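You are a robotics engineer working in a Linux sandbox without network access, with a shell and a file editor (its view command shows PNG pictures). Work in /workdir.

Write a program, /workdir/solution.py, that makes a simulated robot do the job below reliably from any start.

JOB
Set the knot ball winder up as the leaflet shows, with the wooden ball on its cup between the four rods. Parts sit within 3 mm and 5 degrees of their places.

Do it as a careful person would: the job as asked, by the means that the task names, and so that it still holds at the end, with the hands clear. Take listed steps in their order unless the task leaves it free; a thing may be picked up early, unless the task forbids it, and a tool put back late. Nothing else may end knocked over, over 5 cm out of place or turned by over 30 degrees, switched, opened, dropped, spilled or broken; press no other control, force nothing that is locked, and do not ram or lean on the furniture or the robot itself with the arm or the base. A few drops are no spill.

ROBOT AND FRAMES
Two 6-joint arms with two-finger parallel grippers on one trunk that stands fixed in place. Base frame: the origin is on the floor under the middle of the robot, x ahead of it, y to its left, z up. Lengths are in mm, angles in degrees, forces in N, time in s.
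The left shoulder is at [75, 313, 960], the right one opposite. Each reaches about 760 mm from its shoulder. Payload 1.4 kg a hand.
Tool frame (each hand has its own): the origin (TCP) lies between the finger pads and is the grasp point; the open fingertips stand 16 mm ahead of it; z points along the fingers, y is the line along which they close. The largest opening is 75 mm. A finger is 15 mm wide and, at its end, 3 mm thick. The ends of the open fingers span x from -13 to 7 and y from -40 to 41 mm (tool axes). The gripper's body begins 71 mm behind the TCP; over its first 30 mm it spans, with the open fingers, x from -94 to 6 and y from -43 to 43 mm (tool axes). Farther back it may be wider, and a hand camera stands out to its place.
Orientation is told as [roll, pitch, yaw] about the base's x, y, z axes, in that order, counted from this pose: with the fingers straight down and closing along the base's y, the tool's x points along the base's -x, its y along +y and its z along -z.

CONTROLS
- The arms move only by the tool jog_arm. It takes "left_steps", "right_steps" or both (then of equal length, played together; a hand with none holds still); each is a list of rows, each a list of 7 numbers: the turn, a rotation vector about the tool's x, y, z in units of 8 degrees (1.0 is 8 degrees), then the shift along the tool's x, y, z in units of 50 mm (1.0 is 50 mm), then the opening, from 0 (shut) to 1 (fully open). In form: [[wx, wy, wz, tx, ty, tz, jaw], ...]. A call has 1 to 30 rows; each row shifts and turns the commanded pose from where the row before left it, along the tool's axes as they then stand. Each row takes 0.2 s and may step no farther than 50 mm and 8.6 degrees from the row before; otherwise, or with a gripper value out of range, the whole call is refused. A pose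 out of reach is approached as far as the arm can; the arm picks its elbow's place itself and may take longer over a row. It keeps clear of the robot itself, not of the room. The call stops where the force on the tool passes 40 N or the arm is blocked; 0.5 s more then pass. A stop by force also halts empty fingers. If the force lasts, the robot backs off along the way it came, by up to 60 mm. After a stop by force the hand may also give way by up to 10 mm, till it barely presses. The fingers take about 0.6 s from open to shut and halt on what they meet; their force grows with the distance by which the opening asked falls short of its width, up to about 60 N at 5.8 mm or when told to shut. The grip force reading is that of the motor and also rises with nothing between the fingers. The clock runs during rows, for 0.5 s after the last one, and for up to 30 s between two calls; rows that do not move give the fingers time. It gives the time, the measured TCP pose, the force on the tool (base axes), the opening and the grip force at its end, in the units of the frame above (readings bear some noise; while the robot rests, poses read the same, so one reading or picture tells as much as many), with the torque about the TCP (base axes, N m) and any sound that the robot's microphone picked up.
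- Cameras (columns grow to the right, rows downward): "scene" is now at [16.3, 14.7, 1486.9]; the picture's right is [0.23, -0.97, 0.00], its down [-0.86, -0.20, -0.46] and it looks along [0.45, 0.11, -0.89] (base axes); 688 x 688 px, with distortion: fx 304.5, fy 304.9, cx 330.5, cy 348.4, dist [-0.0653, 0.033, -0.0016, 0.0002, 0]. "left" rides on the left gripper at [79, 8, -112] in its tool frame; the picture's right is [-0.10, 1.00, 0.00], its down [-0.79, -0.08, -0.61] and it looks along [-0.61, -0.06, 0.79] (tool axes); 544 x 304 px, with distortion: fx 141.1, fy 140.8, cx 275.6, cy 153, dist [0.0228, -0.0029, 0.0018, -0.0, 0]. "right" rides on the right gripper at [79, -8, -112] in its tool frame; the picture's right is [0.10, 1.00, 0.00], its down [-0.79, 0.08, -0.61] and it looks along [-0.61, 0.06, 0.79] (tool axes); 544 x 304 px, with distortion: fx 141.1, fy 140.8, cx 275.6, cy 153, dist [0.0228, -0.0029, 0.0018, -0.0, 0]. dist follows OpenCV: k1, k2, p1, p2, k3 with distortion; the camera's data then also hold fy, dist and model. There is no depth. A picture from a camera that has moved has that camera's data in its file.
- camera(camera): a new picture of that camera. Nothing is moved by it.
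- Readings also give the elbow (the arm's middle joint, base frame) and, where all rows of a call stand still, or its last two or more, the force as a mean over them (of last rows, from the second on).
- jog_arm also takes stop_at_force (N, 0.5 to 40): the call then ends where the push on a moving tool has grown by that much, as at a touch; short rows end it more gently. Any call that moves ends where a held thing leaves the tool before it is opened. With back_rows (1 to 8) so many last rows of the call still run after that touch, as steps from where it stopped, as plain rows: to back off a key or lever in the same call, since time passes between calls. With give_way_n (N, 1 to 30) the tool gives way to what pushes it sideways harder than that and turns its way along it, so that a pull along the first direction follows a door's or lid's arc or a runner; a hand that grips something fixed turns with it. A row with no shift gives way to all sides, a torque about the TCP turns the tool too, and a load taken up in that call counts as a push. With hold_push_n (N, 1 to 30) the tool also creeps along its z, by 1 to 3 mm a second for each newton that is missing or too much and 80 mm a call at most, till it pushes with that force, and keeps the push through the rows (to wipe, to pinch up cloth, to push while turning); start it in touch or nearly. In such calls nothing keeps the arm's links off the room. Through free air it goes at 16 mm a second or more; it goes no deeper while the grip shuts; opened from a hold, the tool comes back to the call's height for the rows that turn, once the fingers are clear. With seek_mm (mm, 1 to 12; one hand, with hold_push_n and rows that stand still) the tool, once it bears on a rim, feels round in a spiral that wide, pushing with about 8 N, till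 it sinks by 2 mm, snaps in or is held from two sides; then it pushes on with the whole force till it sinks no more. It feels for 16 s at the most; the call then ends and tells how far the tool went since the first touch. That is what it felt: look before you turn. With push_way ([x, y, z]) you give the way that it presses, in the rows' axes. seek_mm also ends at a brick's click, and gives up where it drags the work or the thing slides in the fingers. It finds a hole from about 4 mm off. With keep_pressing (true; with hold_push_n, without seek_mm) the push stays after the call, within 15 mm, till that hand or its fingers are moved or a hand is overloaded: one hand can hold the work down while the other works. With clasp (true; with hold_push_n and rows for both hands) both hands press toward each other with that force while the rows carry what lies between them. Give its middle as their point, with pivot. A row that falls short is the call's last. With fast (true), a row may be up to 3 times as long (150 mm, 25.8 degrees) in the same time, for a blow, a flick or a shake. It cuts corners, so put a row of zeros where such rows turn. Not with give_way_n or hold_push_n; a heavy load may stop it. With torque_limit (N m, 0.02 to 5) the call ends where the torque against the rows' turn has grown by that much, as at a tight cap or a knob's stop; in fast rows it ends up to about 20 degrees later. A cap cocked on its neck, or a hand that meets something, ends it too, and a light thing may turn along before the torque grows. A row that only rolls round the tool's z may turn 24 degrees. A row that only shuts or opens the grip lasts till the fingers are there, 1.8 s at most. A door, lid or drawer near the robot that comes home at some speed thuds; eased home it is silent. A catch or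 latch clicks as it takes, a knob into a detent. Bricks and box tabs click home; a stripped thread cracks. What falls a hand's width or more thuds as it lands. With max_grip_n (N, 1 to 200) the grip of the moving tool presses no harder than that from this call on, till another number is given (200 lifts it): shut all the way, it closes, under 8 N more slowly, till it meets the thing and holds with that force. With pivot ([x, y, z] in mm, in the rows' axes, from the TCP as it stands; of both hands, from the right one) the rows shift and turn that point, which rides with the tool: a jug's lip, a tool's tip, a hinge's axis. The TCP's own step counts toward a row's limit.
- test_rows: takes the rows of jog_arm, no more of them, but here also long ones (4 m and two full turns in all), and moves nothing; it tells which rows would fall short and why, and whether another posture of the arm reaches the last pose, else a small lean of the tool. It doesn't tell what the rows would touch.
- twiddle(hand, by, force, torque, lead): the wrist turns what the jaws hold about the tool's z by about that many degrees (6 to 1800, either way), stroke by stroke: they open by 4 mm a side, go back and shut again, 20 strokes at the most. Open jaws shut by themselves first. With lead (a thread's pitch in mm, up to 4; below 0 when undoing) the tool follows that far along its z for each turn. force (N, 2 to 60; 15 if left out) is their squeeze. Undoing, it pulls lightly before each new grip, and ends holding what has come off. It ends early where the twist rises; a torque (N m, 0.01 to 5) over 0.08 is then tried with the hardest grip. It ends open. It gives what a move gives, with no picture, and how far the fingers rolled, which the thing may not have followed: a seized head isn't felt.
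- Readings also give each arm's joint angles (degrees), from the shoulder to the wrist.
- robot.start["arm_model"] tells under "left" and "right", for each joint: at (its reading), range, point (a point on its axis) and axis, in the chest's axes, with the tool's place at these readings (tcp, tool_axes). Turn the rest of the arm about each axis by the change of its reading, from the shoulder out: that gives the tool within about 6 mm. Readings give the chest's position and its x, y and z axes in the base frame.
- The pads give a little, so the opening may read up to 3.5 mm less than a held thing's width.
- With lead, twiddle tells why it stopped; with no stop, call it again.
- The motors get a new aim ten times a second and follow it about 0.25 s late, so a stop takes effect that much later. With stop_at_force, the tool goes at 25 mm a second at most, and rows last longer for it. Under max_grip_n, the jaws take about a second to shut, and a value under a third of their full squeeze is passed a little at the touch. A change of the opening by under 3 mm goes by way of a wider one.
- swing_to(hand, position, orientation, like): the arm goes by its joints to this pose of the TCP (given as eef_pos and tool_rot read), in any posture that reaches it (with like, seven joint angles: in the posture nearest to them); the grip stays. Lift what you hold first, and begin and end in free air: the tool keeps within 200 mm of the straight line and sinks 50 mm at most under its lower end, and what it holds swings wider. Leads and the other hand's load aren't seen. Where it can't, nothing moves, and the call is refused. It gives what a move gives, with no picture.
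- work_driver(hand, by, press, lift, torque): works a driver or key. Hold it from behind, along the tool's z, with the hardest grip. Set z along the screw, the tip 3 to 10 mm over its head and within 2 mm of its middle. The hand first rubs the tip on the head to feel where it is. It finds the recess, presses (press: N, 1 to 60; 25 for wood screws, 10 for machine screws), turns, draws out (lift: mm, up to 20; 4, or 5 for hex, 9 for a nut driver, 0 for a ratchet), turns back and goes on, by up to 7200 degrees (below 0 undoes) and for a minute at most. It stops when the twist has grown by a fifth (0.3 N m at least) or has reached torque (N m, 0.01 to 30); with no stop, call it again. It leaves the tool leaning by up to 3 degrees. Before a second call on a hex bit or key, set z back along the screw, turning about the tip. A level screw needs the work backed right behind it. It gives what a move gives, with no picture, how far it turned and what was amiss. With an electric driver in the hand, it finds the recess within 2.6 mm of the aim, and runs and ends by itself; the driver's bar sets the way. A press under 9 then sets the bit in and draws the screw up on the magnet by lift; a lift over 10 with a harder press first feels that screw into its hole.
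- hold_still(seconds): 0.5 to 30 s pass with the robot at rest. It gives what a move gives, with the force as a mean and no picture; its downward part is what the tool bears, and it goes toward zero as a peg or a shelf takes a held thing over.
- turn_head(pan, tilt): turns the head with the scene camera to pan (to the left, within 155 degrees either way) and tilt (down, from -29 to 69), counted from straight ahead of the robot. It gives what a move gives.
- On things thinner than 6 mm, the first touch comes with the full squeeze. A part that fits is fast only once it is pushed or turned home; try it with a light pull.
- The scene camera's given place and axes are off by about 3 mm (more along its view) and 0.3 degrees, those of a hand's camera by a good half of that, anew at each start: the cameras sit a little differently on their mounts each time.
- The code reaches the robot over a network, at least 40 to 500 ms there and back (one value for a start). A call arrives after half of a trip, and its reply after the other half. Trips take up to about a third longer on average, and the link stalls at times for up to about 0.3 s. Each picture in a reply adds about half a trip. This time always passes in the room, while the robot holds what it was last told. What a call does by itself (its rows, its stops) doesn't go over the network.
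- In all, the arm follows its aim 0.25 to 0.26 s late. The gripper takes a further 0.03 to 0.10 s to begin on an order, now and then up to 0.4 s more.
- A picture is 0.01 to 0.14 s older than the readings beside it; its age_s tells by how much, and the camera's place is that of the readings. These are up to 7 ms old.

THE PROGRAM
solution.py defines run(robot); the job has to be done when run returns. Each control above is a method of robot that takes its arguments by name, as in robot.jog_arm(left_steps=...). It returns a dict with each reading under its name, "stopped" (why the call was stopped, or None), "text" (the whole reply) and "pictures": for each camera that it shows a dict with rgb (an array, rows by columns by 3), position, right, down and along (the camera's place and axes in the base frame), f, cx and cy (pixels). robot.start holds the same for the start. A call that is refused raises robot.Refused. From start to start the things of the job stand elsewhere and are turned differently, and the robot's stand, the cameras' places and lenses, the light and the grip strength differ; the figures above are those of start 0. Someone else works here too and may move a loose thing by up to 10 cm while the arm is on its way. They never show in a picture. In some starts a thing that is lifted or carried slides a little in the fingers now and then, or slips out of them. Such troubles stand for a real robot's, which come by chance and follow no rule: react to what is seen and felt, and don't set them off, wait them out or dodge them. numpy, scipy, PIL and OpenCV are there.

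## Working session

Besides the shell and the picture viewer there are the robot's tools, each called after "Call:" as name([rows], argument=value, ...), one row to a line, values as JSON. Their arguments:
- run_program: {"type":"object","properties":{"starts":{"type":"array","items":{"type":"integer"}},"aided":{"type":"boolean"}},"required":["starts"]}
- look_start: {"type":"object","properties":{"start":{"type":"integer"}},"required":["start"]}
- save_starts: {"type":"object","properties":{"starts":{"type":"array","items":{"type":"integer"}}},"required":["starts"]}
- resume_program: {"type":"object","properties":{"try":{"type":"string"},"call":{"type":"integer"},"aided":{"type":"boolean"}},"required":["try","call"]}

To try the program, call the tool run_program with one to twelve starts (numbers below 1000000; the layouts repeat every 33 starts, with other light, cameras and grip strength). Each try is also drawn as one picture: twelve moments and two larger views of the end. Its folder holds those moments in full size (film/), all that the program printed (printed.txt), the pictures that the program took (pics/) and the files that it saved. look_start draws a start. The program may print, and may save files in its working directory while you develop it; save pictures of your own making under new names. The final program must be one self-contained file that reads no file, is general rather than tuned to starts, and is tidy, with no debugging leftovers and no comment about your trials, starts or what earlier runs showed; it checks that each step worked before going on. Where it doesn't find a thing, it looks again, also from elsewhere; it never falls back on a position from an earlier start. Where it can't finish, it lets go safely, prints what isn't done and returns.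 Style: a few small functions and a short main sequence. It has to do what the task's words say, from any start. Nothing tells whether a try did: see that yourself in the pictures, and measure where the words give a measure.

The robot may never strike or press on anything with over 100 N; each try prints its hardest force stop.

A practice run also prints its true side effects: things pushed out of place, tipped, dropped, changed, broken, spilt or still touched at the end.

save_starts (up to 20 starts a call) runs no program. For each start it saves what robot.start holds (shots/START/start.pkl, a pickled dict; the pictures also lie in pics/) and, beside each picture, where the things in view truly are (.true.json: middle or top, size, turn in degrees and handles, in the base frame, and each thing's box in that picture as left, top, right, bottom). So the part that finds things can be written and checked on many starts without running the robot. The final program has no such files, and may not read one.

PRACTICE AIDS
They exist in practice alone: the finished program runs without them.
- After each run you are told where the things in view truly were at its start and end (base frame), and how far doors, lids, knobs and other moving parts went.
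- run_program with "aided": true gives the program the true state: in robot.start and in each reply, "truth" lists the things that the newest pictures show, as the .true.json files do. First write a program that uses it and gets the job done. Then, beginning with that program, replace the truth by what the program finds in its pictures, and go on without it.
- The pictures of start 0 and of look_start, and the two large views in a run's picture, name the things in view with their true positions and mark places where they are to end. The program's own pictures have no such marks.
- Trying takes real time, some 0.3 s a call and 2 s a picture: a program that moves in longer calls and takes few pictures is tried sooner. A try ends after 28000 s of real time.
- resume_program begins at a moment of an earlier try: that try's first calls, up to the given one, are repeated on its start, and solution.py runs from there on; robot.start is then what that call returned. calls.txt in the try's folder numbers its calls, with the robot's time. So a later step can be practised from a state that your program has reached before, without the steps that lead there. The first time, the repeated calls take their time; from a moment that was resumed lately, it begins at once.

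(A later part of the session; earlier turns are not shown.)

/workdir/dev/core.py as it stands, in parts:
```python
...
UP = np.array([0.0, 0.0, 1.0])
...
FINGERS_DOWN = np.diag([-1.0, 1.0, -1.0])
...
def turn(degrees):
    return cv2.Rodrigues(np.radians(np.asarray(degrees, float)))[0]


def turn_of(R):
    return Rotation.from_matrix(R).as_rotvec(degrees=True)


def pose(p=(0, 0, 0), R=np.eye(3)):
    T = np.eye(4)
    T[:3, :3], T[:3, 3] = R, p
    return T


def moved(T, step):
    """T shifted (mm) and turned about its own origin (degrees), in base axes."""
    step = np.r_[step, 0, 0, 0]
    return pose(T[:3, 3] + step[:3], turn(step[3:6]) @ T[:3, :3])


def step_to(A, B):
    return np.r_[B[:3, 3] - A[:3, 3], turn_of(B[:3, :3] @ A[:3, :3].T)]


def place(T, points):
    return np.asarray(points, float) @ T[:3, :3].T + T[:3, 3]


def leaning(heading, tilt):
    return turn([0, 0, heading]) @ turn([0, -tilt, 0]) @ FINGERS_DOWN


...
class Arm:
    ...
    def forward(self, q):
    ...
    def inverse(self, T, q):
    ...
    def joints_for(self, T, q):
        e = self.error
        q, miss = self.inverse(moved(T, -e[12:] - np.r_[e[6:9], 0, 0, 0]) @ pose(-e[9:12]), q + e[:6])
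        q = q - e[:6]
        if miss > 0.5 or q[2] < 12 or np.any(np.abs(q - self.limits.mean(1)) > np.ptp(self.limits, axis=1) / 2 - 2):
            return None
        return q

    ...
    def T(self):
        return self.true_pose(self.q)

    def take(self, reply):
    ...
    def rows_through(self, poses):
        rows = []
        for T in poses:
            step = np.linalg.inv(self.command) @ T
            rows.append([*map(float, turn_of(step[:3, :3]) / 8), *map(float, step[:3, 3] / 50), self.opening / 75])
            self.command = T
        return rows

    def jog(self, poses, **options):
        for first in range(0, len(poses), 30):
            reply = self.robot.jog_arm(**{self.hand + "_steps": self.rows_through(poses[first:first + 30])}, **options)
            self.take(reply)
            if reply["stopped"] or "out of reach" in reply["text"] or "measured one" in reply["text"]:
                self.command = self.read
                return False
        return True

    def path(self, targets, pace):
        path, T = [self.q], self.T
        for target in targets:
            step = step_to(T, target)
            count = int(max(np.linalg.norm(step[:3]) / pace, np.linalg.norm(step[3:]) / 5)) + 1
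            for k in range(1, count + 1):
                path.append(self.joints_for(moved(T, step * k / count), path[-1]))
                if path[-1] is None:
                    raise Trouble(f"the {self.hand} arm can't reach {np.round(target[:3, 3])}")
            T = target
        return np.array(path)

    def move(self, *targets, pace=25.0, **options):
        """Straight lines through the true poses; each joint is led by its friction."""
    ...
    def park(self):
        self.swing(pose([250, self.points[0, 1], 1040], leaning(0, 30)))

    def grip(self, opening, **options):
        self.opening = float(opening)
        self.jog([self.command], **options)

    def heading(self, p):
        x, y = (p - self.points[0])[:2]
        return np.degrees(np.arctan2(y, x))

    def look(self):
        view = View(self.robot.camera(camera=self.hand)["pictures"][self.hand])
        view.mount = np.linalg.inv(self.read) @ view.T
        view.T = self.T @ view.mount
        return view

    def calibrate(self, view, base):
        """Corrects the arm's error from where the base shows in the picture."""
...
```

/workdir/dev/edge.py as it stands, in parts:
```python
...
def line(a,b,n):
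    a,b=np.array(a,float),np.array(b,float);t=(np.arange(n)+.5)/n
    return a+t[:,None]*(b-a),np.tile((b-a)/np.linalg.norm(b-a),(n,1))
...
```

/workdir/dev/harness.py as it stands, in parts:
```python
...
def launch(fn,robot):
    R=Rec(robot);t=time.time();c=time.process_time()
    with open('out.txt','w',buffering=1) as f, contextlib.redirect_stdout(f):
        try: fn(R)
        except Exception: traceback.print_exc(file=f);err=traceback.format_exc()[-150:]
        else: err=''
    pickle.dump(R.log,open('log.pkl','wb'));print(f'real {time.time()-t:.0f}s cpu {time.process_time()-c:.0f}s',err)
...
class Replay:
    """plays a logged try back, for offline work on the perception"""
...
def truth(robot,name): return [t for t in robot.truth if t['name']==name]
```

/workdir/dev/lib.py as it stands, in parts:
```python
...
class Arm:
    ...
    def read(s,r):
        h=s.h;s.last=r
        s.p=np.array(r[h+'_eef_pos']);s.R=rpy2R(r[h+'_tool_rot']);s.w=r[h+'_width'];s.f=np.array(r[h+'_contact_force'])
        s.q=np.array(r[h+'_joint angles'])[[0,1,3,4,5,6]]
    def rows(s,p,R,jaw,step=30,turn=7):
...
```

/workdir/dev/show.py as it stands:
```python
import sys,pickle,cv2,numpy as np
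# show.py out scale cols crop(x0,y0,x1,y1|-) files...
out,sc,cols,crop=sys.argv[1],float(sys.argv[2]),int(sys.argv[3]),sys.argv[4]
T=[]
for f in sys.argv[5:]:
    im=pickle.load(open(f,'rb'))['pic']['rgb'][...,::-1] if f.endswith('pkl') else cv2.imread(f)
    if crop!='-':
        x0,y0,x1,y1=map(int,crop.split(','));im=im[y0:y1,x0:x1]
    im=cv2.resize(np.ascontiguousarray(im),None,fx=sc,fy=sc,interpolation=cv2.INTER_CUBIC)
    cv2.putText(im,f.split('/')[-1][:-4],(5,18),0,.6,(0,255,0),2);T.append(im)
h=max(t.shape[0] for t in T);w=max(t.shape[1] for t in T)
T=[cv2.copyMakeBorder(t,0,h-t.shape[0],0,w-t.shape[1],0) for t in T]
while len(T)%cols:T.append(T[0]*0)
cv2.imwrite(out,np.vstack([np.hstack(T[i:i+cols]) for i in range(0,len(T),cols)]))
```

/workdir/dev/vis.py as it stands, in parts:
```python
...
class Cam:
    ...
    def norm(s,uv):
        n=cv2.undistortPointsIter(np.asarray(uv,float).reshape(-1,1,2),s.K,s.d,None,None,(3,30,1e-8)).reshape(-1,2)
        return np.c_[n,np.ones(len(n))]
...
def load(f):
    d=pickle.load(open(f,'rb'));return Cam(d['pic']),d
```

View /workdir/start0/pics/000_scene.png

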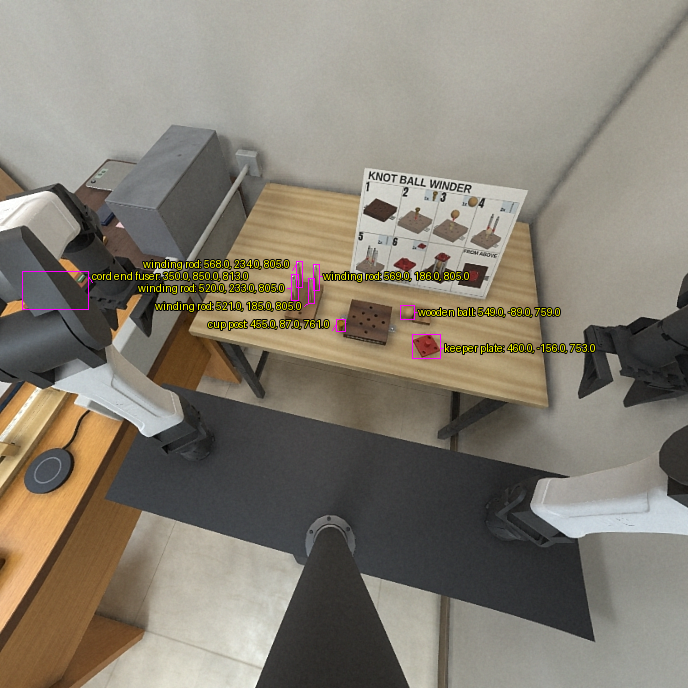

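View /tmp/a.png

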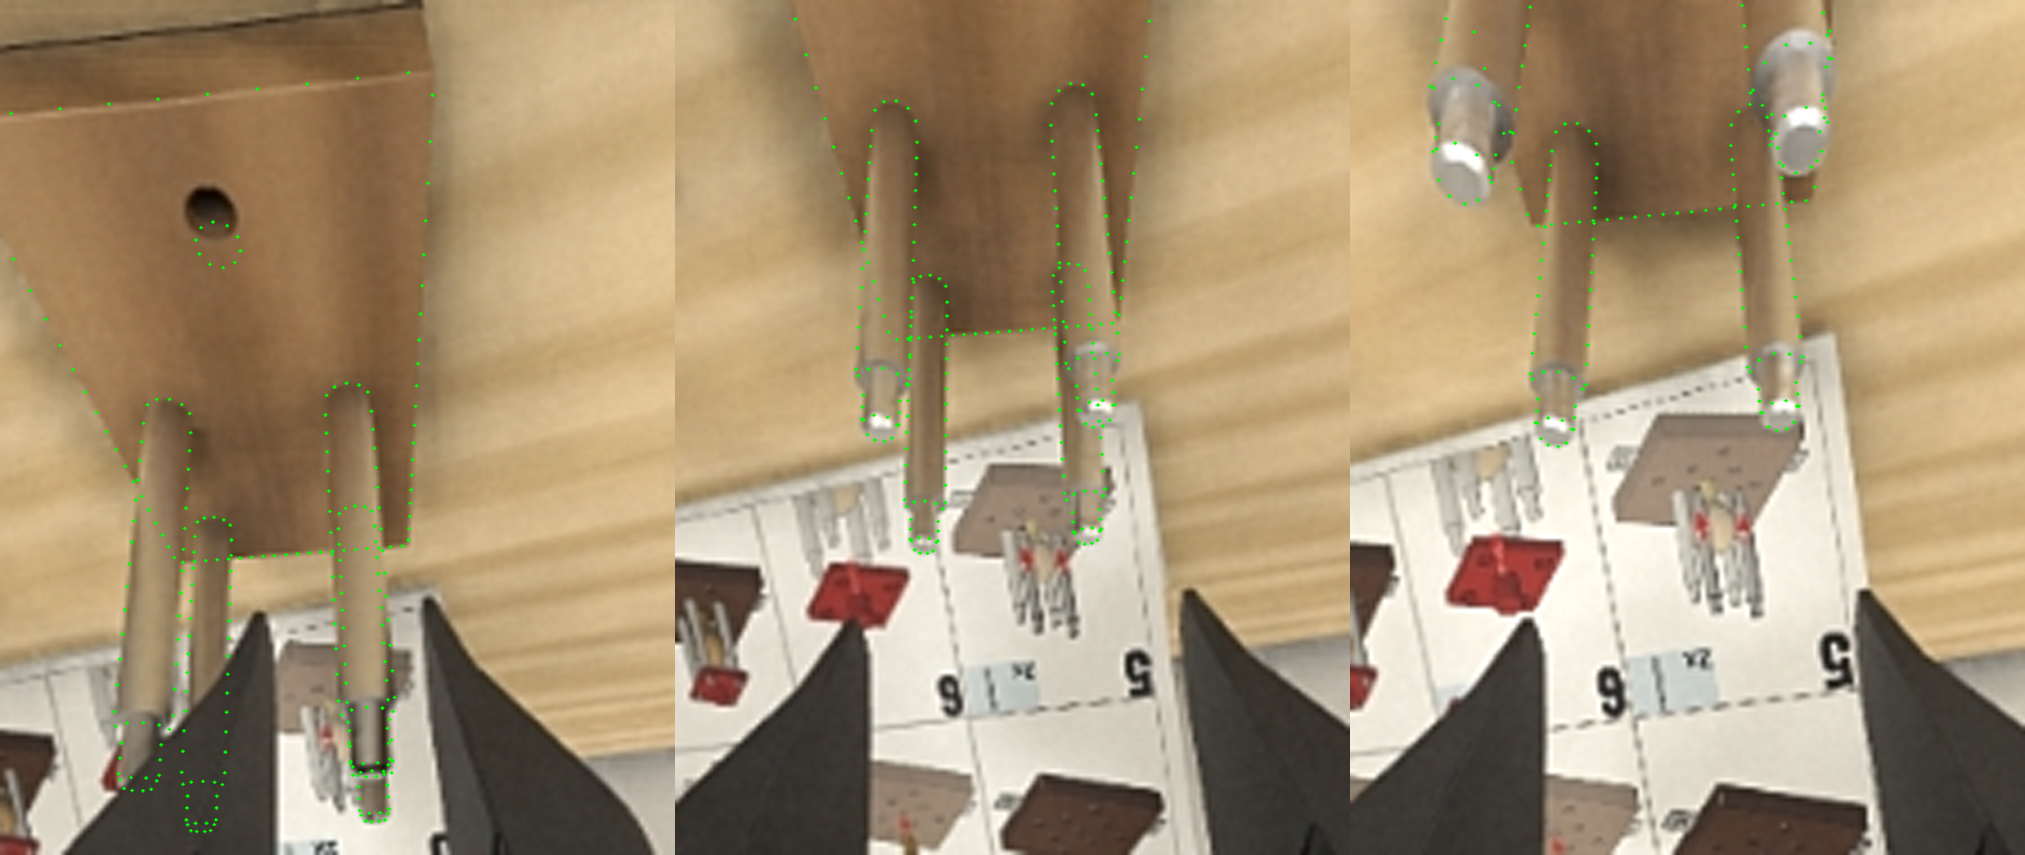

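View /tmp/b.png

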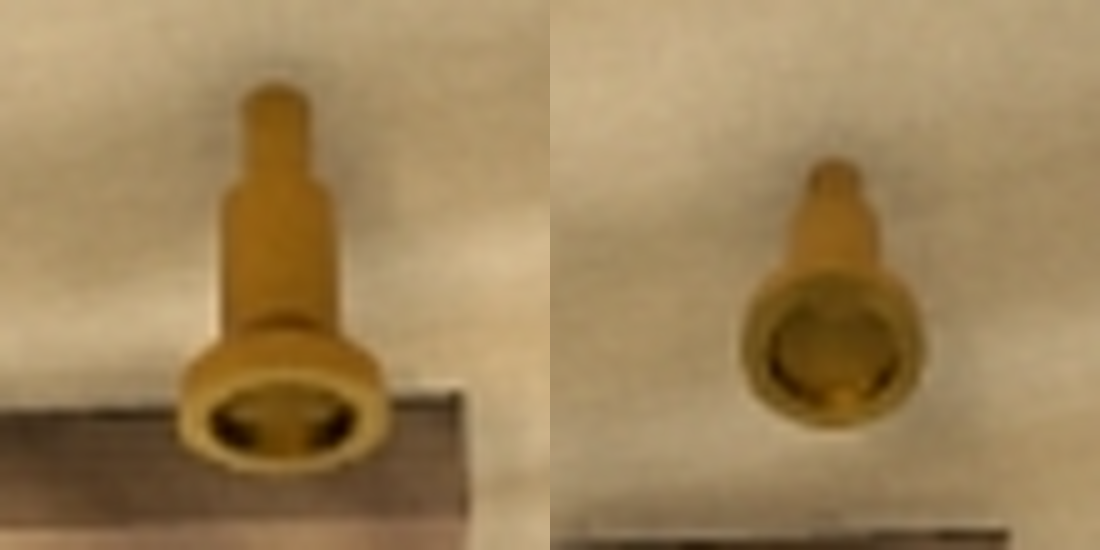

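```bash
cd /workdir; rm -f /tmp/a.png; python3 dev/show.py /tmp/a.png 1.8 2 - runs/011_start7/pics/041_left.png runs/011_start7/pics/042_right.png runs/011_start7/pics/024_left.png runs/011_start7/pics/021_left.png; cat runs/011_start7/out.txt | head -40
```

```text
  #6 cal right 0.81 154 [  9.2 -19.8  -7.8  -1.7   3.5  -0.1]
  #8 cal right 0.91 135 [-0.2  0.6 -1.4 -0.3  0.5 -0.2]
  #10 cal right 0.87 155 [-1.3  0.7  1.8 -0.2 -0.2  0.2]
  #12 cal right 0.85 156 [ 1.2  2.4 -0.3 -0.3  0.1 -0. ]
[-0.9  0.4 -0.2  4.1 -1.1 -0.2 17.7 -4.  -1.9  0.4 -0.4 -0.   0.5  0.9 -0.1 -0.1  0.  -0. ]
  #14 cal left 0.90 150 [ 1.3  7.5  0.8 -0.3  1.3  2.5]
  #16 cal left 0.93 127 [-0.4 -1.7 -1.   0.1  0.1 -0.2]
  #18 cal left 0.89 157 [-0.2 -0.3  0.1  0.   0.1 -0. ]
[-0.5 -0.1 -0.1  1.1 -0.2  2.2  3.6  2.4  0.2  0.3  0.1 -0.3 -0.1 -0.1  0.   0.   0.1 -0. ]
  #21 settle 1 [-0.5  0.9 -1.9] [0.2 0.1 0.1]
  #23 settle 0 [-0.4  0.2 -1.3] [-0.1 -0.1  0. ]
  width 10.6 59.3 [-4.3  0.   0.1]
  width 10.6 [-1.3  1.2 -1.7] pred [478.6 198.6 857.9] [([477.0, 197.0, 857.0], 1)]
  #31 cal left 0.91 143 [ 0.2  0.1 -0.6 -0.  -0.   0.1]
  #32 cal right 0.82 156 [ 0.2  0.1  0.  -0.   0.   0. ]
  pred [417.4  -3.4 845.2] [([416.0, -3.0, 844.0], 1)]
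  #34 settle 2 [ 1.1 -0.3 -0.1] [-0.1 -0.2 -0.1]
  #35 cal left 0.89 145 [-0.1 -0.2 -0.3 -0.   0.  -0. ]
  #36 cal right 0.75 156 [ 0.1  0.1 -0.1  0.   0.   0. ]
  tip [-1.2  0.1  5.8]
  #37 jog_arm: the left tool went since the first touch: [2.4, -3.2, -0.3]
  tip [ 11.  -12.1  -0.2] [-1.6  2.4  9.6]
  #38 cal left 0.88 131 [ 2.1  0.6  1.4 -0.  -0.2  0. ]
  #39 cal right 0.80 156 [ 0.2  0.1 -0.1  0.  -0.   0. ]
  #42 cal left 0.71 152 [-0.2 -0.1 -0.7  0.1  0.1  0. ]
  rods [(array([-12.,   9.,   6.]), 90)]
  #50 settle 5 [12.1 -6.6 25. ] [-2.7 -3.9 -0.2]
  #52 REFUSED jog_arm row 1 steps farther than a row can; nothing moved
Traceback (most recent call last):
  File "/workdir/dev/harness.py", line 25, in launch
    try: fn(R)
         ~~^^^
  File "/workdir/dev/exp1.py", line 28, in main
    L.move(g,pace=15);settle(L,g);L.look()
    ~~~~~~^^^^^^^^^^^
  File "/workdir/dev/core.py", line 308, in move
    return self.jog([self.forward(q)[0] for q in aims], **options)
           ~~~~~~~~^^^^^^^^^^^^^^^^^^^^^^^^^^^^^^^^^^^^^^^^^^^^^^^
  File "/workdir/dev/core.py", line 281, in jog
    reply = self.robot.jog_arm(**{self.hand + "_steps": self.rows_through(poses[first:first + 30])}, **options)
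```

View /tmp/a.png

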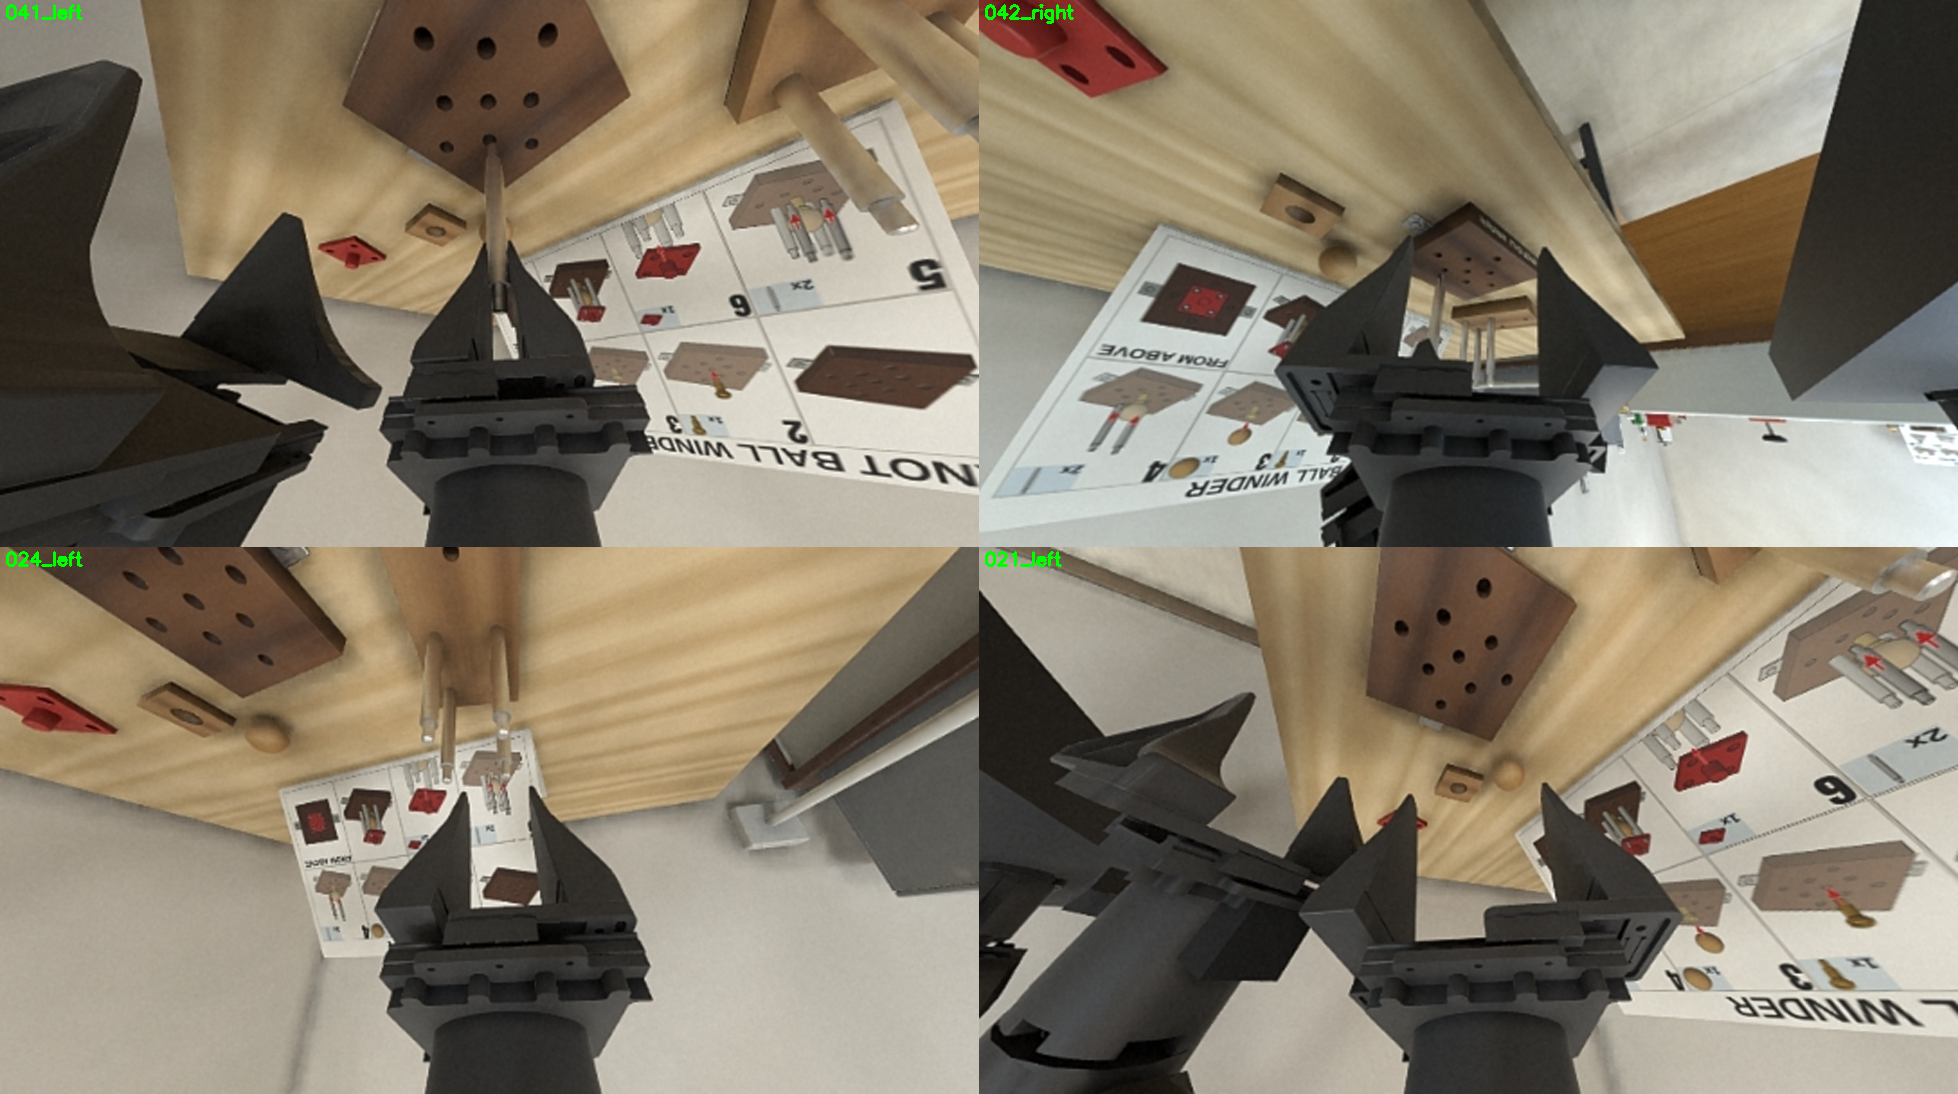

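```bash
cd /workdir; cat > /tmp/k.py <<'E'
import sys;sys.path.insert(0,'/workdir/dev')
from core import *
import harness,pickle
np.set_printoptions(precision=2,suppress=True,linewidth=200)
r=harness.Replay('runs/011_start7') if 0 else None
log=pickle.load(open('runs/011_start7/log.pkl','rb'))
class R: start=log[0][2]
a=Arm(R,'left');print(a.points,a.axes,a.tool,a.zero,a.limits,sep='\n')
X=[];Y=[]
for i,(n,kw,rep) in enumerate(log[1:38],1):
    if isinstance(rep,tuple):continue
    if n=='swing_to' and kw['hand']=='left':
        a.command=pose(kw['position'],Rotation.from_euler('xyz',kw['orientation'],degrees=True).as_matrix()@FINGERS_DOWN)
    if n=='jog_arm' and 'left_steps' in kw:
        for row in kw['left_steps']: a.command=a.command@pose(np.array(row[3:6])*50,turn(np.array(row[:3])*8))
    if n in('jog_arm','swing_to') and ('left_steps' in kw or kw.get('hand')=='left'):
        a.take(rep);qc=a.inverse(a.command,a.q)[0];J=a.forward(a.q)[1]
        tau=np.degrees(J[:3]).T@a.force/1000+J[3:].T@np.array(rep['left_ft_torque'])
        print(i,qc-a.q,tau,a.force);X.append(qc-a.q);Y.append(tau)
X,Y=np.array(X[:-1]),np.array(Y[:-1])
for j in range(6): print(j,np.polyfit(np.radians(X[:,j]),Y[:,j],1),np.corrcoef(X[:,j],Y[:,j])[0,1])
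E
python3 /tmp/k.py
```

```text
[[  60.32  299.98  919.1 ]
 [  75.33  313.17  960.  ]
 [  88.53  324.86 1223.4 ]
 [ 277.4   491.89 1230.7 ]
 [ 307.41  518.48 1157.  ]
 [ 277.9   492.49 1121.4 ]]
[[ 0.    0.   -1.  ]
 [-0.66  0.75  0.  ]
 [-0.66  0.75  0.  ]
 [-0.66  0.75  0.  ]
 [ 0.75  0.66  0.01]
 [-0.   -0.01  1.  ]]
[[ -1.    -0.     0.   234.4 ]
 [ -0.     1.     0.01 493.21]
 [ -0.     0.01  -1.   990.2 ]
 [  0.     0.     0.     1.  ]]
[-41.51   3.82  98.28  77.48  90.16 -41.21]
[[-148.  173.]
 [ -88.  118.]
 [   2.  175.]
 [ -88.   88.]
 [   2.  178.]
 [-118.  118.]]
2 [-0.03 -0.45  0.53 -0.47 -0.07  0.41] [-0.08 -0.19 -1.03 -0.61  0.1  -0.1 ] [2.1 0.8 2.6]
13 [ 0.24  0.62 -0.44  0.41 -0.21 -0.36] [0.04 0.14 1.   0.83 0.04 0.02] [-2.9  2.2  0. ]
15 [ 0.27  0.46  0.59 -0.56  0.5   0.54] [-0.35  0.43  0.87  0.52  0.12 -0.07] [-1.1  2.  -0.7]
17 [-0.24  0.55 -0.28  0.2  -0.59 -0.61] [ 0.05  0.22  0.37  0.26 -0.01  0.1 ] [-0.9  0.4 -0.3]
19 [-0.24 -0.52  0.15 -0.3   0.18  0.3 ] [ 0.14  0.01 -0.16 -0.11 -0.09 -0.01] [ 0.6 -0.4  0. ]
21 [-0.14  0.61  0.3  -0.37  0.    0.22] [ 0.17 -0.35 -0.35 -0.13 -0.02 -0.03] [ 0.2 -0.4  0.8]
23 [-0.11  0.47  0.47 -0.7   0.22  0.03] [-0.18 -0.38 -0.35 -0.09  0.05 -0.09] [0.5 0.5 1. ]
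25 [ 0.02  0.42  0.12 -0.29  0.08  0.14] [ 0.36  0.38  1.38  0.86 -0.11  0.12] [-4.3  0.   0.1]
27 [-0.17 -0.61 -0.44  0.09 -0.2  -0.14] [ 0.21  0.35 -0.01 -0.15 -0.08  0.01] [ 0.9 -0.7 -1.1]
28 [-0.06 -0.52 -0.51  0.08  0.01  0.04] [-0.38  0.73  0.95  0.42  0.14 -0.02] [-1.3  1.2 -1.7]
30 [-0.03  0.43  0.41 -0.69 -0.37 -0.41] [-0.39  0.13  0.11  0.03  0.14  0.01] [ 0.4  0.6 -0.3]
33 [-0.03  0.5   0.17 -0.8  -0.16 -0.38] [-0.08  0.33  0.43  0.24  0.03  0.05] [-0.5  0.5 -0.5]
34 [ 0.08  0.12  0.13 -0.46  0.24 -0.37] [ 0.22  0.04  0.24  0.18 -0.09  0.08] [-1.   0.1  0.1]
37 [-0.69  1.92 -6.96 11.09 -0.95 -0.31] [-0.29 -3.87 -2.   -0.21  0.15 -0.12] [-1.6  2.4  9.6]
0 [-21.52  -0.03] -0.24277660490424635
1 [-8.21  0.16] -0.221278284344856
2 [-43.15   0.34] -0.43446033490304714
3 [22.12  0.29] 0.35553186376642004
4 [-1.3   0.02] -0.070223656097916
5 [-7.18  0.  ] -0.6424507425192488
```

```bash
cd /workdir; cat > dev/exp2.py <<'E'
from core import *
from harness import truth
import pickle
def main(robot):
    L,R=Arm(robot,'left'),Arm(robot,'right');R.park();L.park()
    rest=truth(robot,'ball rest')[0]['centre'];b=np.array([rest[0]-55,rest[1]+150,762.]);base=pose(b)
    def cal(a):
        v=a.look();T0=a.T;f=a.calibrate(v,base);print(f'  #{robot.n} cal {a.hand} {f.share:.2f} {f.count}',step_to(T0,a.T));return v
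    for a in(L,R):
        h=a.heading(b);u=turn([0,0,h])[:,0]
        for d,z,t,dh in((0,150,25,0),(20,130,35,20),(20,130,20,-20)):
            a.move(pose(b+u*d+UP*z,leaning(h+dh,t)));cal(a)
        if a is L:L.park()
    a=R;D=[]
    def rec(tag):
        r=robot.hold_still(seconds=0.5);a.take(r);qc=a.inverse(a.command,a.q)[0];J=a.forward(a.q)[1]
        tau=np.degrees(J[:3]).T@a.force/1000+J[3:].T@np.array(r['right_ft_torque'])
        print(tag,'tcp',a.T[:3,3]-b,'d',np.round(qc-a.q,2).tolist(),'tau',np.round(tau,2).tolist(),'F',a.force);D.append((qc-a.q,tau))
    a.grip(0)
    for tilt in (30,10):
        T=pose(b+[-35,-35,25],leaning(h,tilt));a.move(moved(T,[0,0,30]),T);rec('hover');C=a.command
        for k in range(1,9):
            a.jog([moved(C,[0,0,-5*k+2.5]),moved(C,[0,0,-5*k])]);rec(k*5)
            if a.force[2]>25:break
        a.move(moved(T,[0,0,30]))
    T=pose(b+[-75,-10,6],leaning(h+20,25));a.move(moved(T,[0,0,60]),T);rec('side');C=a.command
    for k in range(1,7):
        a.jog([moved(C,[7*k-3,0,0]),moved(C,[7*k,0,0])]);rec(k*7)
    a.jog([C]);a.move(moved(T,[0,0,60]))
    pickle.dump(D,open('D.pkl','wb'))
    # shape of the hand
    a.move(pose([330,-110,900],leaning(0,30)));a.grip(20);cal(R)
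    S=[]
    L.move(pose([330,200,1000],leaning(-40,45)))
    for p,h,t in(([300,70,930],-90,55),):
        L.move(pose(p,leaning(h,t)))
        for hh,tt in((0,30),(60,30),(90,10)):
            a.move(pose([300,-110,880],leaning(hh,tt)));v=L.look();S.append((v,a.T))
    pickle.dump(S,open('S.pkl','wb'))
E
cat > solution.py <<'E'
import sys;sys.path.insert(0,'/workdir/dev')
import harness, exp2
def run(robot): harness.launch(exp2.main, robot)
E
```

```text
(no output)
```

Call:
run_program(starts=[7], aided=true)

```text
start 7: the program ran to its end; ended at 45 s after 35 calls; force stops 0; side effects: none; picture: runs/012_start7/film.png
truly, at the start (base frame, mm): winding rod middle [528.0, 186.0, 805.0], turned -105.0 degrees; winding rod middle [516.0, 140.0, 805.0], turned -105.0 degrees; winding rod middle [482.0, 199.0, 805.0], turned -105.0 degrees; winding rod middle [470.0, 152.0, 805.0], turned -105.0 degrees; cup post middle [353.0, 224.0, 761.0], turned 121.0 degrees; wooden ball middle [499.0, -82.0, 759.0], turned 52.0 degrees; keeper plate middle [408.0, -258.0, 753.0], turned 62.0 degrees; cord end fuser plug middle [330.0, 603.0, 830.0], turned 180.0 degrees; ball rest middle [455.0, -135.0, 746.0], turned -90.0 degrees; cord end fuser cord middle [329.0, 691.0, 760.0]; rod block middle [476.0, 175.0, 751.0], turned -105.0 degrees; cord end fuser middle [250.0, 850.0, 813.0], turned 180.0 degrees; leaflet middle [699.0, -14.0, 873.0], turned -92.0 degrees; fuser power key middle [325.0, 880.0, 792.0], slid to -0.0 (shut 0.0, open 2.0)
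truly, at the end (base frame, mm): winding rod middle [528.0, 186.0, 805.0], turned -105.0 degrees; winding rod middle [516.0, 140.0, 805.0], turned -105.0 degrees; winding rod middle [482.0, 199.0, 805.0], turned -105.0 degrees; winding rod middle [470.0, 152.0, 805.0], turned -105.0 degrees; cup post middle [353.0, 224.0, 761.0], turned 121.0 degrees; wooden ball middle [499.0, -82.0, 759.0], turned 52.0 degrees; keeper plate middle [408.0, -258.0, 753.0], turned 62.0 degrees; ball rest middle [455.0, -135.0, 746.0], turned -90.0 degrees; rod block middle [476.0, 175.0, 751.0], turned -105.0 degrees; leaflet middle [699.0, -14.0, 873.0], turned -92.0 degrees
truly, parts that move: fuser power key slides from 0 (shut) to 2 (open) mm: -0 at the start, -0 to -0 on the way, -0 at the end
real 30s cpu 1s ^
Refused: row 1 steps farther than a row can; nothing moved
```

```bash
cd /workdir; cat runs/012*/out.txt
```

```text
  #4 cal left 0.89 150 [ 1.1  7.3  0.2 -0.3  1.4  2.4]
  #6 cal left 0.95 127 [-0.1 -1.4 -0.5  0.  -0.  -0.1]
  #8 cal left 0.90 157 [ 0.2 -0.4  0.3 -0.   0.1 -0.1]
  #11 cal right 0.83 154 [  9.1 -19.8  -7.9  -1.6   3.5  -0.2]
  #13 cal right 0.92 136 [ 0.   0.7 -1.7 -0.4  0.6 -0. ]
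  #15 cal right 0.87 155 [-1.2  0.7  1.9 -0.2 -0.1  0.2]
hover tcp [-34.4 -34.9  25.6] d [-0.15, 0.61, 0.33, -0.67, -0.27, -0.14] tau [0.13, -0.81, -0.62, -0.22, -0.03, 0.02] F [-0.1  0.4  2. ]
5 tcp [-34.2 -34.6  21.9] d [-0.16, 0.78, 0.47, -0.98, -0.28, -0.15] tau [0.19, -0.55, -0.32, -0.06, -0.08, 0.02] F [-0.4  0.2  1.6]
10 tcp [-34.1 -34.6  19.1] d [-0.15, 1.17, 0.46, -1.26, -0.28, -0.14] tau [-0.1, -1.84, -0.93, -0.15, 0.06, -0.04] F [-0.5 -0.9  5.4]
15 tcp [-34.2 -34.5  18.7] d [-0.17, 1.94, 0.64, -2.21, -0.29, -0.16] tau [0.42, -2.85, -0.87, 0.11, -0.12, 0.05] F [-3.3 -1.8  9.1]
20 tcp [-34.1 -34.6  18.2] d [-0.17, 2.71, 0.79, -3.13, -0.34, -0.24] tau [0.1, -4.02, -1.06, 0.26, 0.04, -0.0] F [-4.2 -3.8 13.1]
25 tcp [-34.4 -34.6  17.7] d [-0.19, 3.52, 0.86, -4.01, -0.3, -0.17] tau [0.04, -4.99, -1.2, 0.38, 0.04, -0.02] F [-5.3 -5.2 16.4]
30 tcp [-34.2 -34.9  17.3] d [-0.15, 4.34, 0.96, -4.93, -0.33, -0.22] tau [0.46, -6.22, -1.81, 0.24, -0.1, 0.04] F [-6.6 -5.  19.9]
35 tcp [-34.3 -34.6  16.9] d [-0.17, 5.14, 1.09, -5.86, -0.29, -0.16] tau [0.27, -7.12, -1.73, 0.5, 0.0, -0.0] F [-7.9 -7.  23.3]
40 tcp [-34.2 -34.9  16.3] d [-0.16, 5.96, 1.13, -6.72, -0.34, -0.23] tau [0.25, -8.24, -1.51, 0.85, 0.06, -0.01] F [-10.3  -9.4  27.6]
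  #35 REFUSED jog_arm row 1 steps farther than a row can; nothing moved
Traceback (most recent call last):
  File "/workdir/dev/harness.py", line 26, in launch
    try: fn(R)
         ~~^^^
  File "/workdir/dev/exp2.py", line 25, in main
    a.move(moved(T,[0,0,30]))
    ~~~~~~^^^^^^^^^^^^^^^^^^^
  File "/workdir/dev/core.py", line 308, in move
    return self.jog([self.forward(q)[0] for q in aims], **options)
           ~~~~~~~~^^^^^^^^^^^^^^^^^^^^^^^^^^^^^^^^^^^^^^^^^^^^^^^
  File "/workdir/dev/core.py", line 281, in jog
    reply = self.robot.jog_arm(**{self.hand + "_steps": self.rows_through(poses[first:first + 30])}, **options)
  File "/workdir/dev/harness.py", line 11, in call
    try: r=getattr(s._r,name)(**kw)
           ~~~~~~~~~~~~~~~~~~^^^^^^
Refused: row 1 steps farther than a row can; nothing moved
```

```bash
cd /workdir; cat > /tmp/l.py <<'E'
import json,glob,numpy as np,pickle
for s in range(33):
    T={}
    for f in glob.glob(f'shots/{s}/pics/*.true.json'):
        j=json.load(open(f));j=j if isinstance(j,list) else j.get('things',j)
        for t in j:
            T.setdefault(t['name'],{})[tuple(t['centre'])]=t
    g=lambda n:[np.array(k[:2],int).tolist() for k in T.get(n,{})]
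    r=g('ball rest');b=np.array(r[0])+[-55,150] if r else None
    lf=list(T.get('leaflet',{}).values());bl=list(T.get('rod block',{}).values())
    print(s,'base',b,'dL,dR',None if b is None else [int(np.hypot(b[0]+18-60,abs(b[1]-y)+18)) for y in(300,-300)],'blk',g('rod block'),bl and bl[0].get('yaw'),'post',g('cup post'),'ball',g('wooden ball'),'keep',g('keeper plate'),'leaf',g('leaflet'),lf and lf[0].get('yaw'))
print(lf)
E
python3 /tmp/l.py
```

```text
0 base None dL,dR None blk [] [] post [[455, 87]] ball [[549, -89]] keep [[460, -156]] leaf [] []
1 base [500 -85] dL,dR [610, 513] blk [[493, 45]] -76.0 post [[546, 150]] ball [[423, -296]] keep [[412, -197]] leaf [] []
2 base [450 -35] dL,dR [539, 496] blk [[522, 125]] -84.0 post [[357, 102]] ball [[498, -138]] keep [[366, -177]] leaf [[732, 71]] -89.0
3 base [400  15] dL,dR [469, 488] blk [[460, 196]] -118.0 post [[337, 136]] ball [[518, -61]] keep [[526, 68]] leaf [[682, -87]] -88.0
4 base [400  65] dL,dR [438, 524] blk [[358, 270]] -70.0 post [[294, 175]] ball [[469, -24]] keep [[380, -196]] leaf [] []
5 base [400 -35] dL,dR [502, 456] blk [[378, 136]] -59.0 post [[503, 31]] ball [[332, -237]] keep [[547, -94]] leaf [[703, -55]] -93.0
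6 base [372 -56] dL,dR [498, 421] blk [[469, 110]] -91.0 post [[649, 163]] ball [[427, -206]] keep [[481, -364]] leaf [] []
7 base [400  15] dL,dR [469, 488] blk [[476, 175]] -105.0 post [[353, 224]] ball [[499, -82]] keep [[408, -258]] leaf [[699, -14]] -92.0
8 base [450 -35] dL,dR [539, 496] blk [[441, 166]] -85.0 post [[589, -17]] ball [[423, -180]] keep [[405, -279]] leaf [] []
9 base [500  15] dL,dR [549, 566] blk [[494, 207]] -85.0 post [[593, 121]] ball [[541, -67]] keep [[536, -233]] leaf [] []
10 base [500  15] dL,dR [549, 566] blk [[475, 215]] -76.0 post [[616, 79]] ball [[644, -9]] keep [[399, -241]] leaf [] []
11 base [550 -35] dL,dR [618, 581] blk [[536, 168]] -82.0 post [[522, 76]] ball [[538, -241]] keep [[489, -156]] leaf [] []
12 base [483 -48] dL,dR [573, 517] blk [[483, 134]] -94.0 post [[356, 149]] ball [[538, -198]] keep [[417, -181]] leaf [] []
13 base [337 -89] dL,dR [502, 373] blk [[459, 170]] -100.0 post [[495, -105]] ball [[392, -239]] keep [[480, -180]] leaf [] []
14 base [450 -85] dL,dR [573, 469] blk [[506, 93]] -115.0 post [[382, -195]] ball [[563, -174]] keep [[462, -381]] leaf [] []
15 base [300  15] dL,dR [397, 421] blk [[260, 169]] -99.0 post [[341, 337]] ball [[292, -235]] keep [[395, -52]] leaf [[614, -54]] -87.0
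16 base [400  15] dL,dR [469, 488] blk [[378, 195]] -124.0 post [[492, 60]] ball [[493, -74]] keep [[463, -212]] leaf [] []
17 base [400  15] dL,dR [469, 488] blk [[488, 192]] -85.0 post [[356, 169]] ball [[515, -120]] keep [[435, -258]] leaf [[699, 74]] -96.0
18 base [400  15] dL,dR [469, 488] blk [[399, 176]] -115.0 post [[517, 54]] ball [[563, -88]] keep [[371, -186]] leaf [[705, 56]] -84.0
19 base [500 -85] dL,dR [610, 513] blk [[451, 89]] -84.0 post [[502, 180]] ball [[474, -344]] keep [[420, -197]] leaf [] []
20 base [350  15] dL,dR [432, 453] blk [[299, 178]] -90.0 post [[430, 330]] ball [[453, -70]] keep [[371, -280]] leaf [[629, 115]] -83.0
21 base [400  15] dL,dR [469, 488] blk [[487, 140]] -67.0 post [[562, 31]] ball [[553, -23]] keep [[333, -113]] leaf [[719, 62]] -86.0
22 base [400  15] dL,dR [469, 488] blk [[452, 165]] -103.0 post [[518, 74]] ball [[494, -15]] keep [[413, -257]] leaf [[658, 101]] -91.0
23 base [400  15] dL,dR [469, 488] blk [[477, 163]] -87.0 post [[331, 233]] ball [[529, -193]] keep [[330, -184]] leaf [[675, 25]] -91.0
24 base [350 -35] dL,dR [468, 418] blk [[321, 139]] -87.0 post [[435, 123]] ball [[447, -253]] keep [[309, -175]] leaf [[638, 13]] -99.0
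25 base [450 -35] dL,dR [539, 496] blk [[436, 158]] -76.0 post [[518, 255]] ball [[498, -287]] keep [[378, -176]] leaf [] []
26 base [502   7] dL,dR [555, 563] blk [[505, 117]] -107.0 post [[553, -26]] ball [[557, -143]] keep [[476, -367]] leaf [] []
27 base [430  37] dL,dR [479, 525] blk [[426, 161]] -95.0 post [[399, 313]] ball [[485, -113]] keep [[587, 116]] leaf [] []
28 base [400 -35] dL,dR [502, 456] blk [[433, 128]] -84.0 post [[493, 253]] ball [[407, -263]] keep [[334, -179]] leaf [] []
29 base [550 -35] dL,dR [618, 581] blk [[510, 176]] -68.0 post [[459, 65]] ball [[522, -250]] keep [[673, 19]] leaf [] []
30 base [450 -35] dL,dR [539, 496] blk [[447, 130]] -123.0 post [[514, 4]] ball [[455, -272]] keep [[391, -180]] leaf [[694, 11]] -80.0
31 base [400  15] dL,dR [469, 488] blk [[440, 156]] -88.0 post [[451, 294]] ball [[503, -39]] keep [[461, -264]] leaf [] []
32 base [450 -35] dL,dR [539, 496] blk [[548, 140]] -101.0 post [[462, 38]] ball [[595, -83]] keep [[404, -254]] leaf [[771, -102]] -83.0
[{'name': 'leaflet', 'centre': [771.0, -102.0, 873.0], 'size': [420.0, 193.0, 265.0], 'yaw': -83.0, 'tilt': 0, 'foot_top_z': [740.0, 1005.0], 'box': [57, 197, 190, 304]}]
```

```bash
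cd /workdir; python3 - <<'E'
s=open('dev/core.py').read()
s=s.replace('''        for T in poses:
            step = np.linalg.inv(self.command) @ T
            rows.append([*map(float, turn_of(step[:3, :3]) / 8), *map(float, step[:3, 3] / 50), self.opening / 75])
            self.command = T
        return rows
''','''        for target in poses:
            for T in line(self.command, target, 45, 8):
                step = np.linalg.inv(self.command) @ T
                rows.append(np.r_[turn_of(step[:3, :3]) / 8, step[:3, 3] / 50, self.opening / 75].tolist())
                self.command = T
        return rows
''')
s=s.replace('''        for first in range(0, len(poses), 30):
            reply = self.robot.jog_arm(**{self.hand + "_steps": self.rows_through(poses[first:first + 30])}, **options)
''','''        rows = self.rows_through(poses)
        for first in range(0, len(rows), 30):
            reply = self.robot.jog_arm(**{self.hand + "_steps": rows[first:first + 30]}, **options)
''')
s=s.replace('''def place(T, points):''','''def line(A, B, pace, degrees):
    """Evenly spaced poses after A up to B."""
    step = step_to(A, B)
    count = int(max(np.linalg.norm(step[:3]) / pace, np.linalg.norm(step[3:]) / degrees)) + 1
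    return [moved(A, step * k / count) for k in range(1, count + 1)]


def place(T, points):''')
s=s.replace('''            step = step_to(T, target)
            count = int(max(np.linalg.norm(step[:3]) / pace, np.linalg.norm(step[3:]) / 5)) + 1
            for k in range(1, count + 1):
                path.append(self.joints_for(moved(T, step * k / count), path[-1]))
''','''            for between in line(T, target, pace, 5):
                path.append(self.joints_for(between, path[-1]))
''')
open('dev/core.py','w').write(s)
s=open('dev/exp2.py').read()
a=s.index("    a.grip(0)");b=s.index("    # shape")
s=s[:a]+s[b:]
s=s.replace("(([300,70,930],-90,55),)","(([300,40,990],-90,40),)").replace("((0,30),(60,30),(90,10))","((0,30),(-30,30),(60,30),(90,20))").replace("[300,-110,880]","[340,-120,850]")
s=s.replace("L.move(pose([330,200,1000],leaning(-40,45)))","L.move(pose([330,200,1000],leaning(-40,35)));a.move(pose([340,-120,850],leaning(0,30)))")
open('dev/exp2.py','w').write(s)
E
```

```text
(no output)
```

Call:
run_program(starts=[7], aided=true)

```text
start 7: the program ran to its end; ended at 45 s after 29 calls; force stops 0; side effects: none; picture: runs/013_start7/film.png
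truly, at the start (base frame, mm): winding rod middle [528.0, 186.0, 805.0], turned -105.0 degrees; winding rod middle [516.0, 140.0, 805.0], turned -105.0 degrees; winding rod middle [482.0, 199.0, 805.0], turned -105.0 degrees; winding rod middle [470.0, 152.0, 805.0], turned -105.0 degrees; cup post middle [353.0, 224.0, 761.0], turned 121.0 degrees; wooden ball middle [499.0, -82.0, 759.0], turned 52.0 degrees; keeper plate middle [408.0, -258.0, 753.0], turned 62.0 degrees; cord end fuser plug middle [330.0, 603.0, 830.0], turned 180.0 degrees; ball rest middle [455.0, -135.0, 746.0], turned -90.0 degrees; cord end fuser cord middle [329.0, 691.0, 760.0]; rod block middle [476.0, 175.0, 751.0], turned -105.0 degrees; cord end fuser middle [250.0, 850.0, 813.0], turned 180.0 degrees; leaflet middle [699.0, -14.0, 873.0], turned -92.0 degrees; fuser power key middle [325.0, 880.0, 792.0], slid to -0.0 (shut 0.0, open 2.0)
truly, at the end (base frame, mm): winding rod middle [528.0, 186.0, 805.0], turned -105.0 degrees; winding rod middle [516.0, 140.0, 805.0], turned -105.0 degrees; winding rod middle [482.0, 199.0, 805.0], turned -105.0 degrees; winding rod middle [470.0, 152.0, 805.0], turned -105.0 degrees; cup post middle [353.0, 224.0, 761.0], turned 121.0 degrees; wooden ball middle [499.0, -82.0, 759.0], turned 52.0 degrees; keeper plate middle [408.0, -258.0, 753.0], turned 62.0 degrees; ball rest middle [455.0, -135.0, 746.0], turned -90.0 degrees; rod block middle [476.0, 175.0, 751.0], turned -105.0 degrees; leaflet middle [699.0, -14.0, 873.0], turned -92.0 degrees
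truly, parts that move: fuser power key slides from 0 (shut) to 2 (open) mm: -0 at the start, -0 to -0 on the way, -0 at the end
real 30s cpu 2s
```

```bash
cd /workdir; tail -5 runs/013*/out.txt; ls runs/013*/
```

```text
  #8 cal left 0.91 157 [ 0.2 -0.4  0.4  0.   0.1 -0.1]
  #11 cal right 0.84 154 [  7.7 -19.3  -6.7  -2.1   3.3  -0.2]
  #13 cal right 0.93 135 [ 0.3  1.1 -2.  -0.   0.6  0.1]
  #15 cal right 0.87 155 [-0.6  0.6  1.  -0.1 -0.1  0.1]
  #18 cal right 0.91 156 [-0.1  2.9 -0.6 -0.   0.1  0.3]
S.pkl
calls.txt
film
film.png
log.pkl
out.txt
p004_left.png
p006_left.png
p008_left.png
p011_right.png
p013_right.png
p015_right.png
p018_right.png
p023_left.png
p025_left.png
p027_left.png
p029_left.png
pics
printed.txt
solution.py
```

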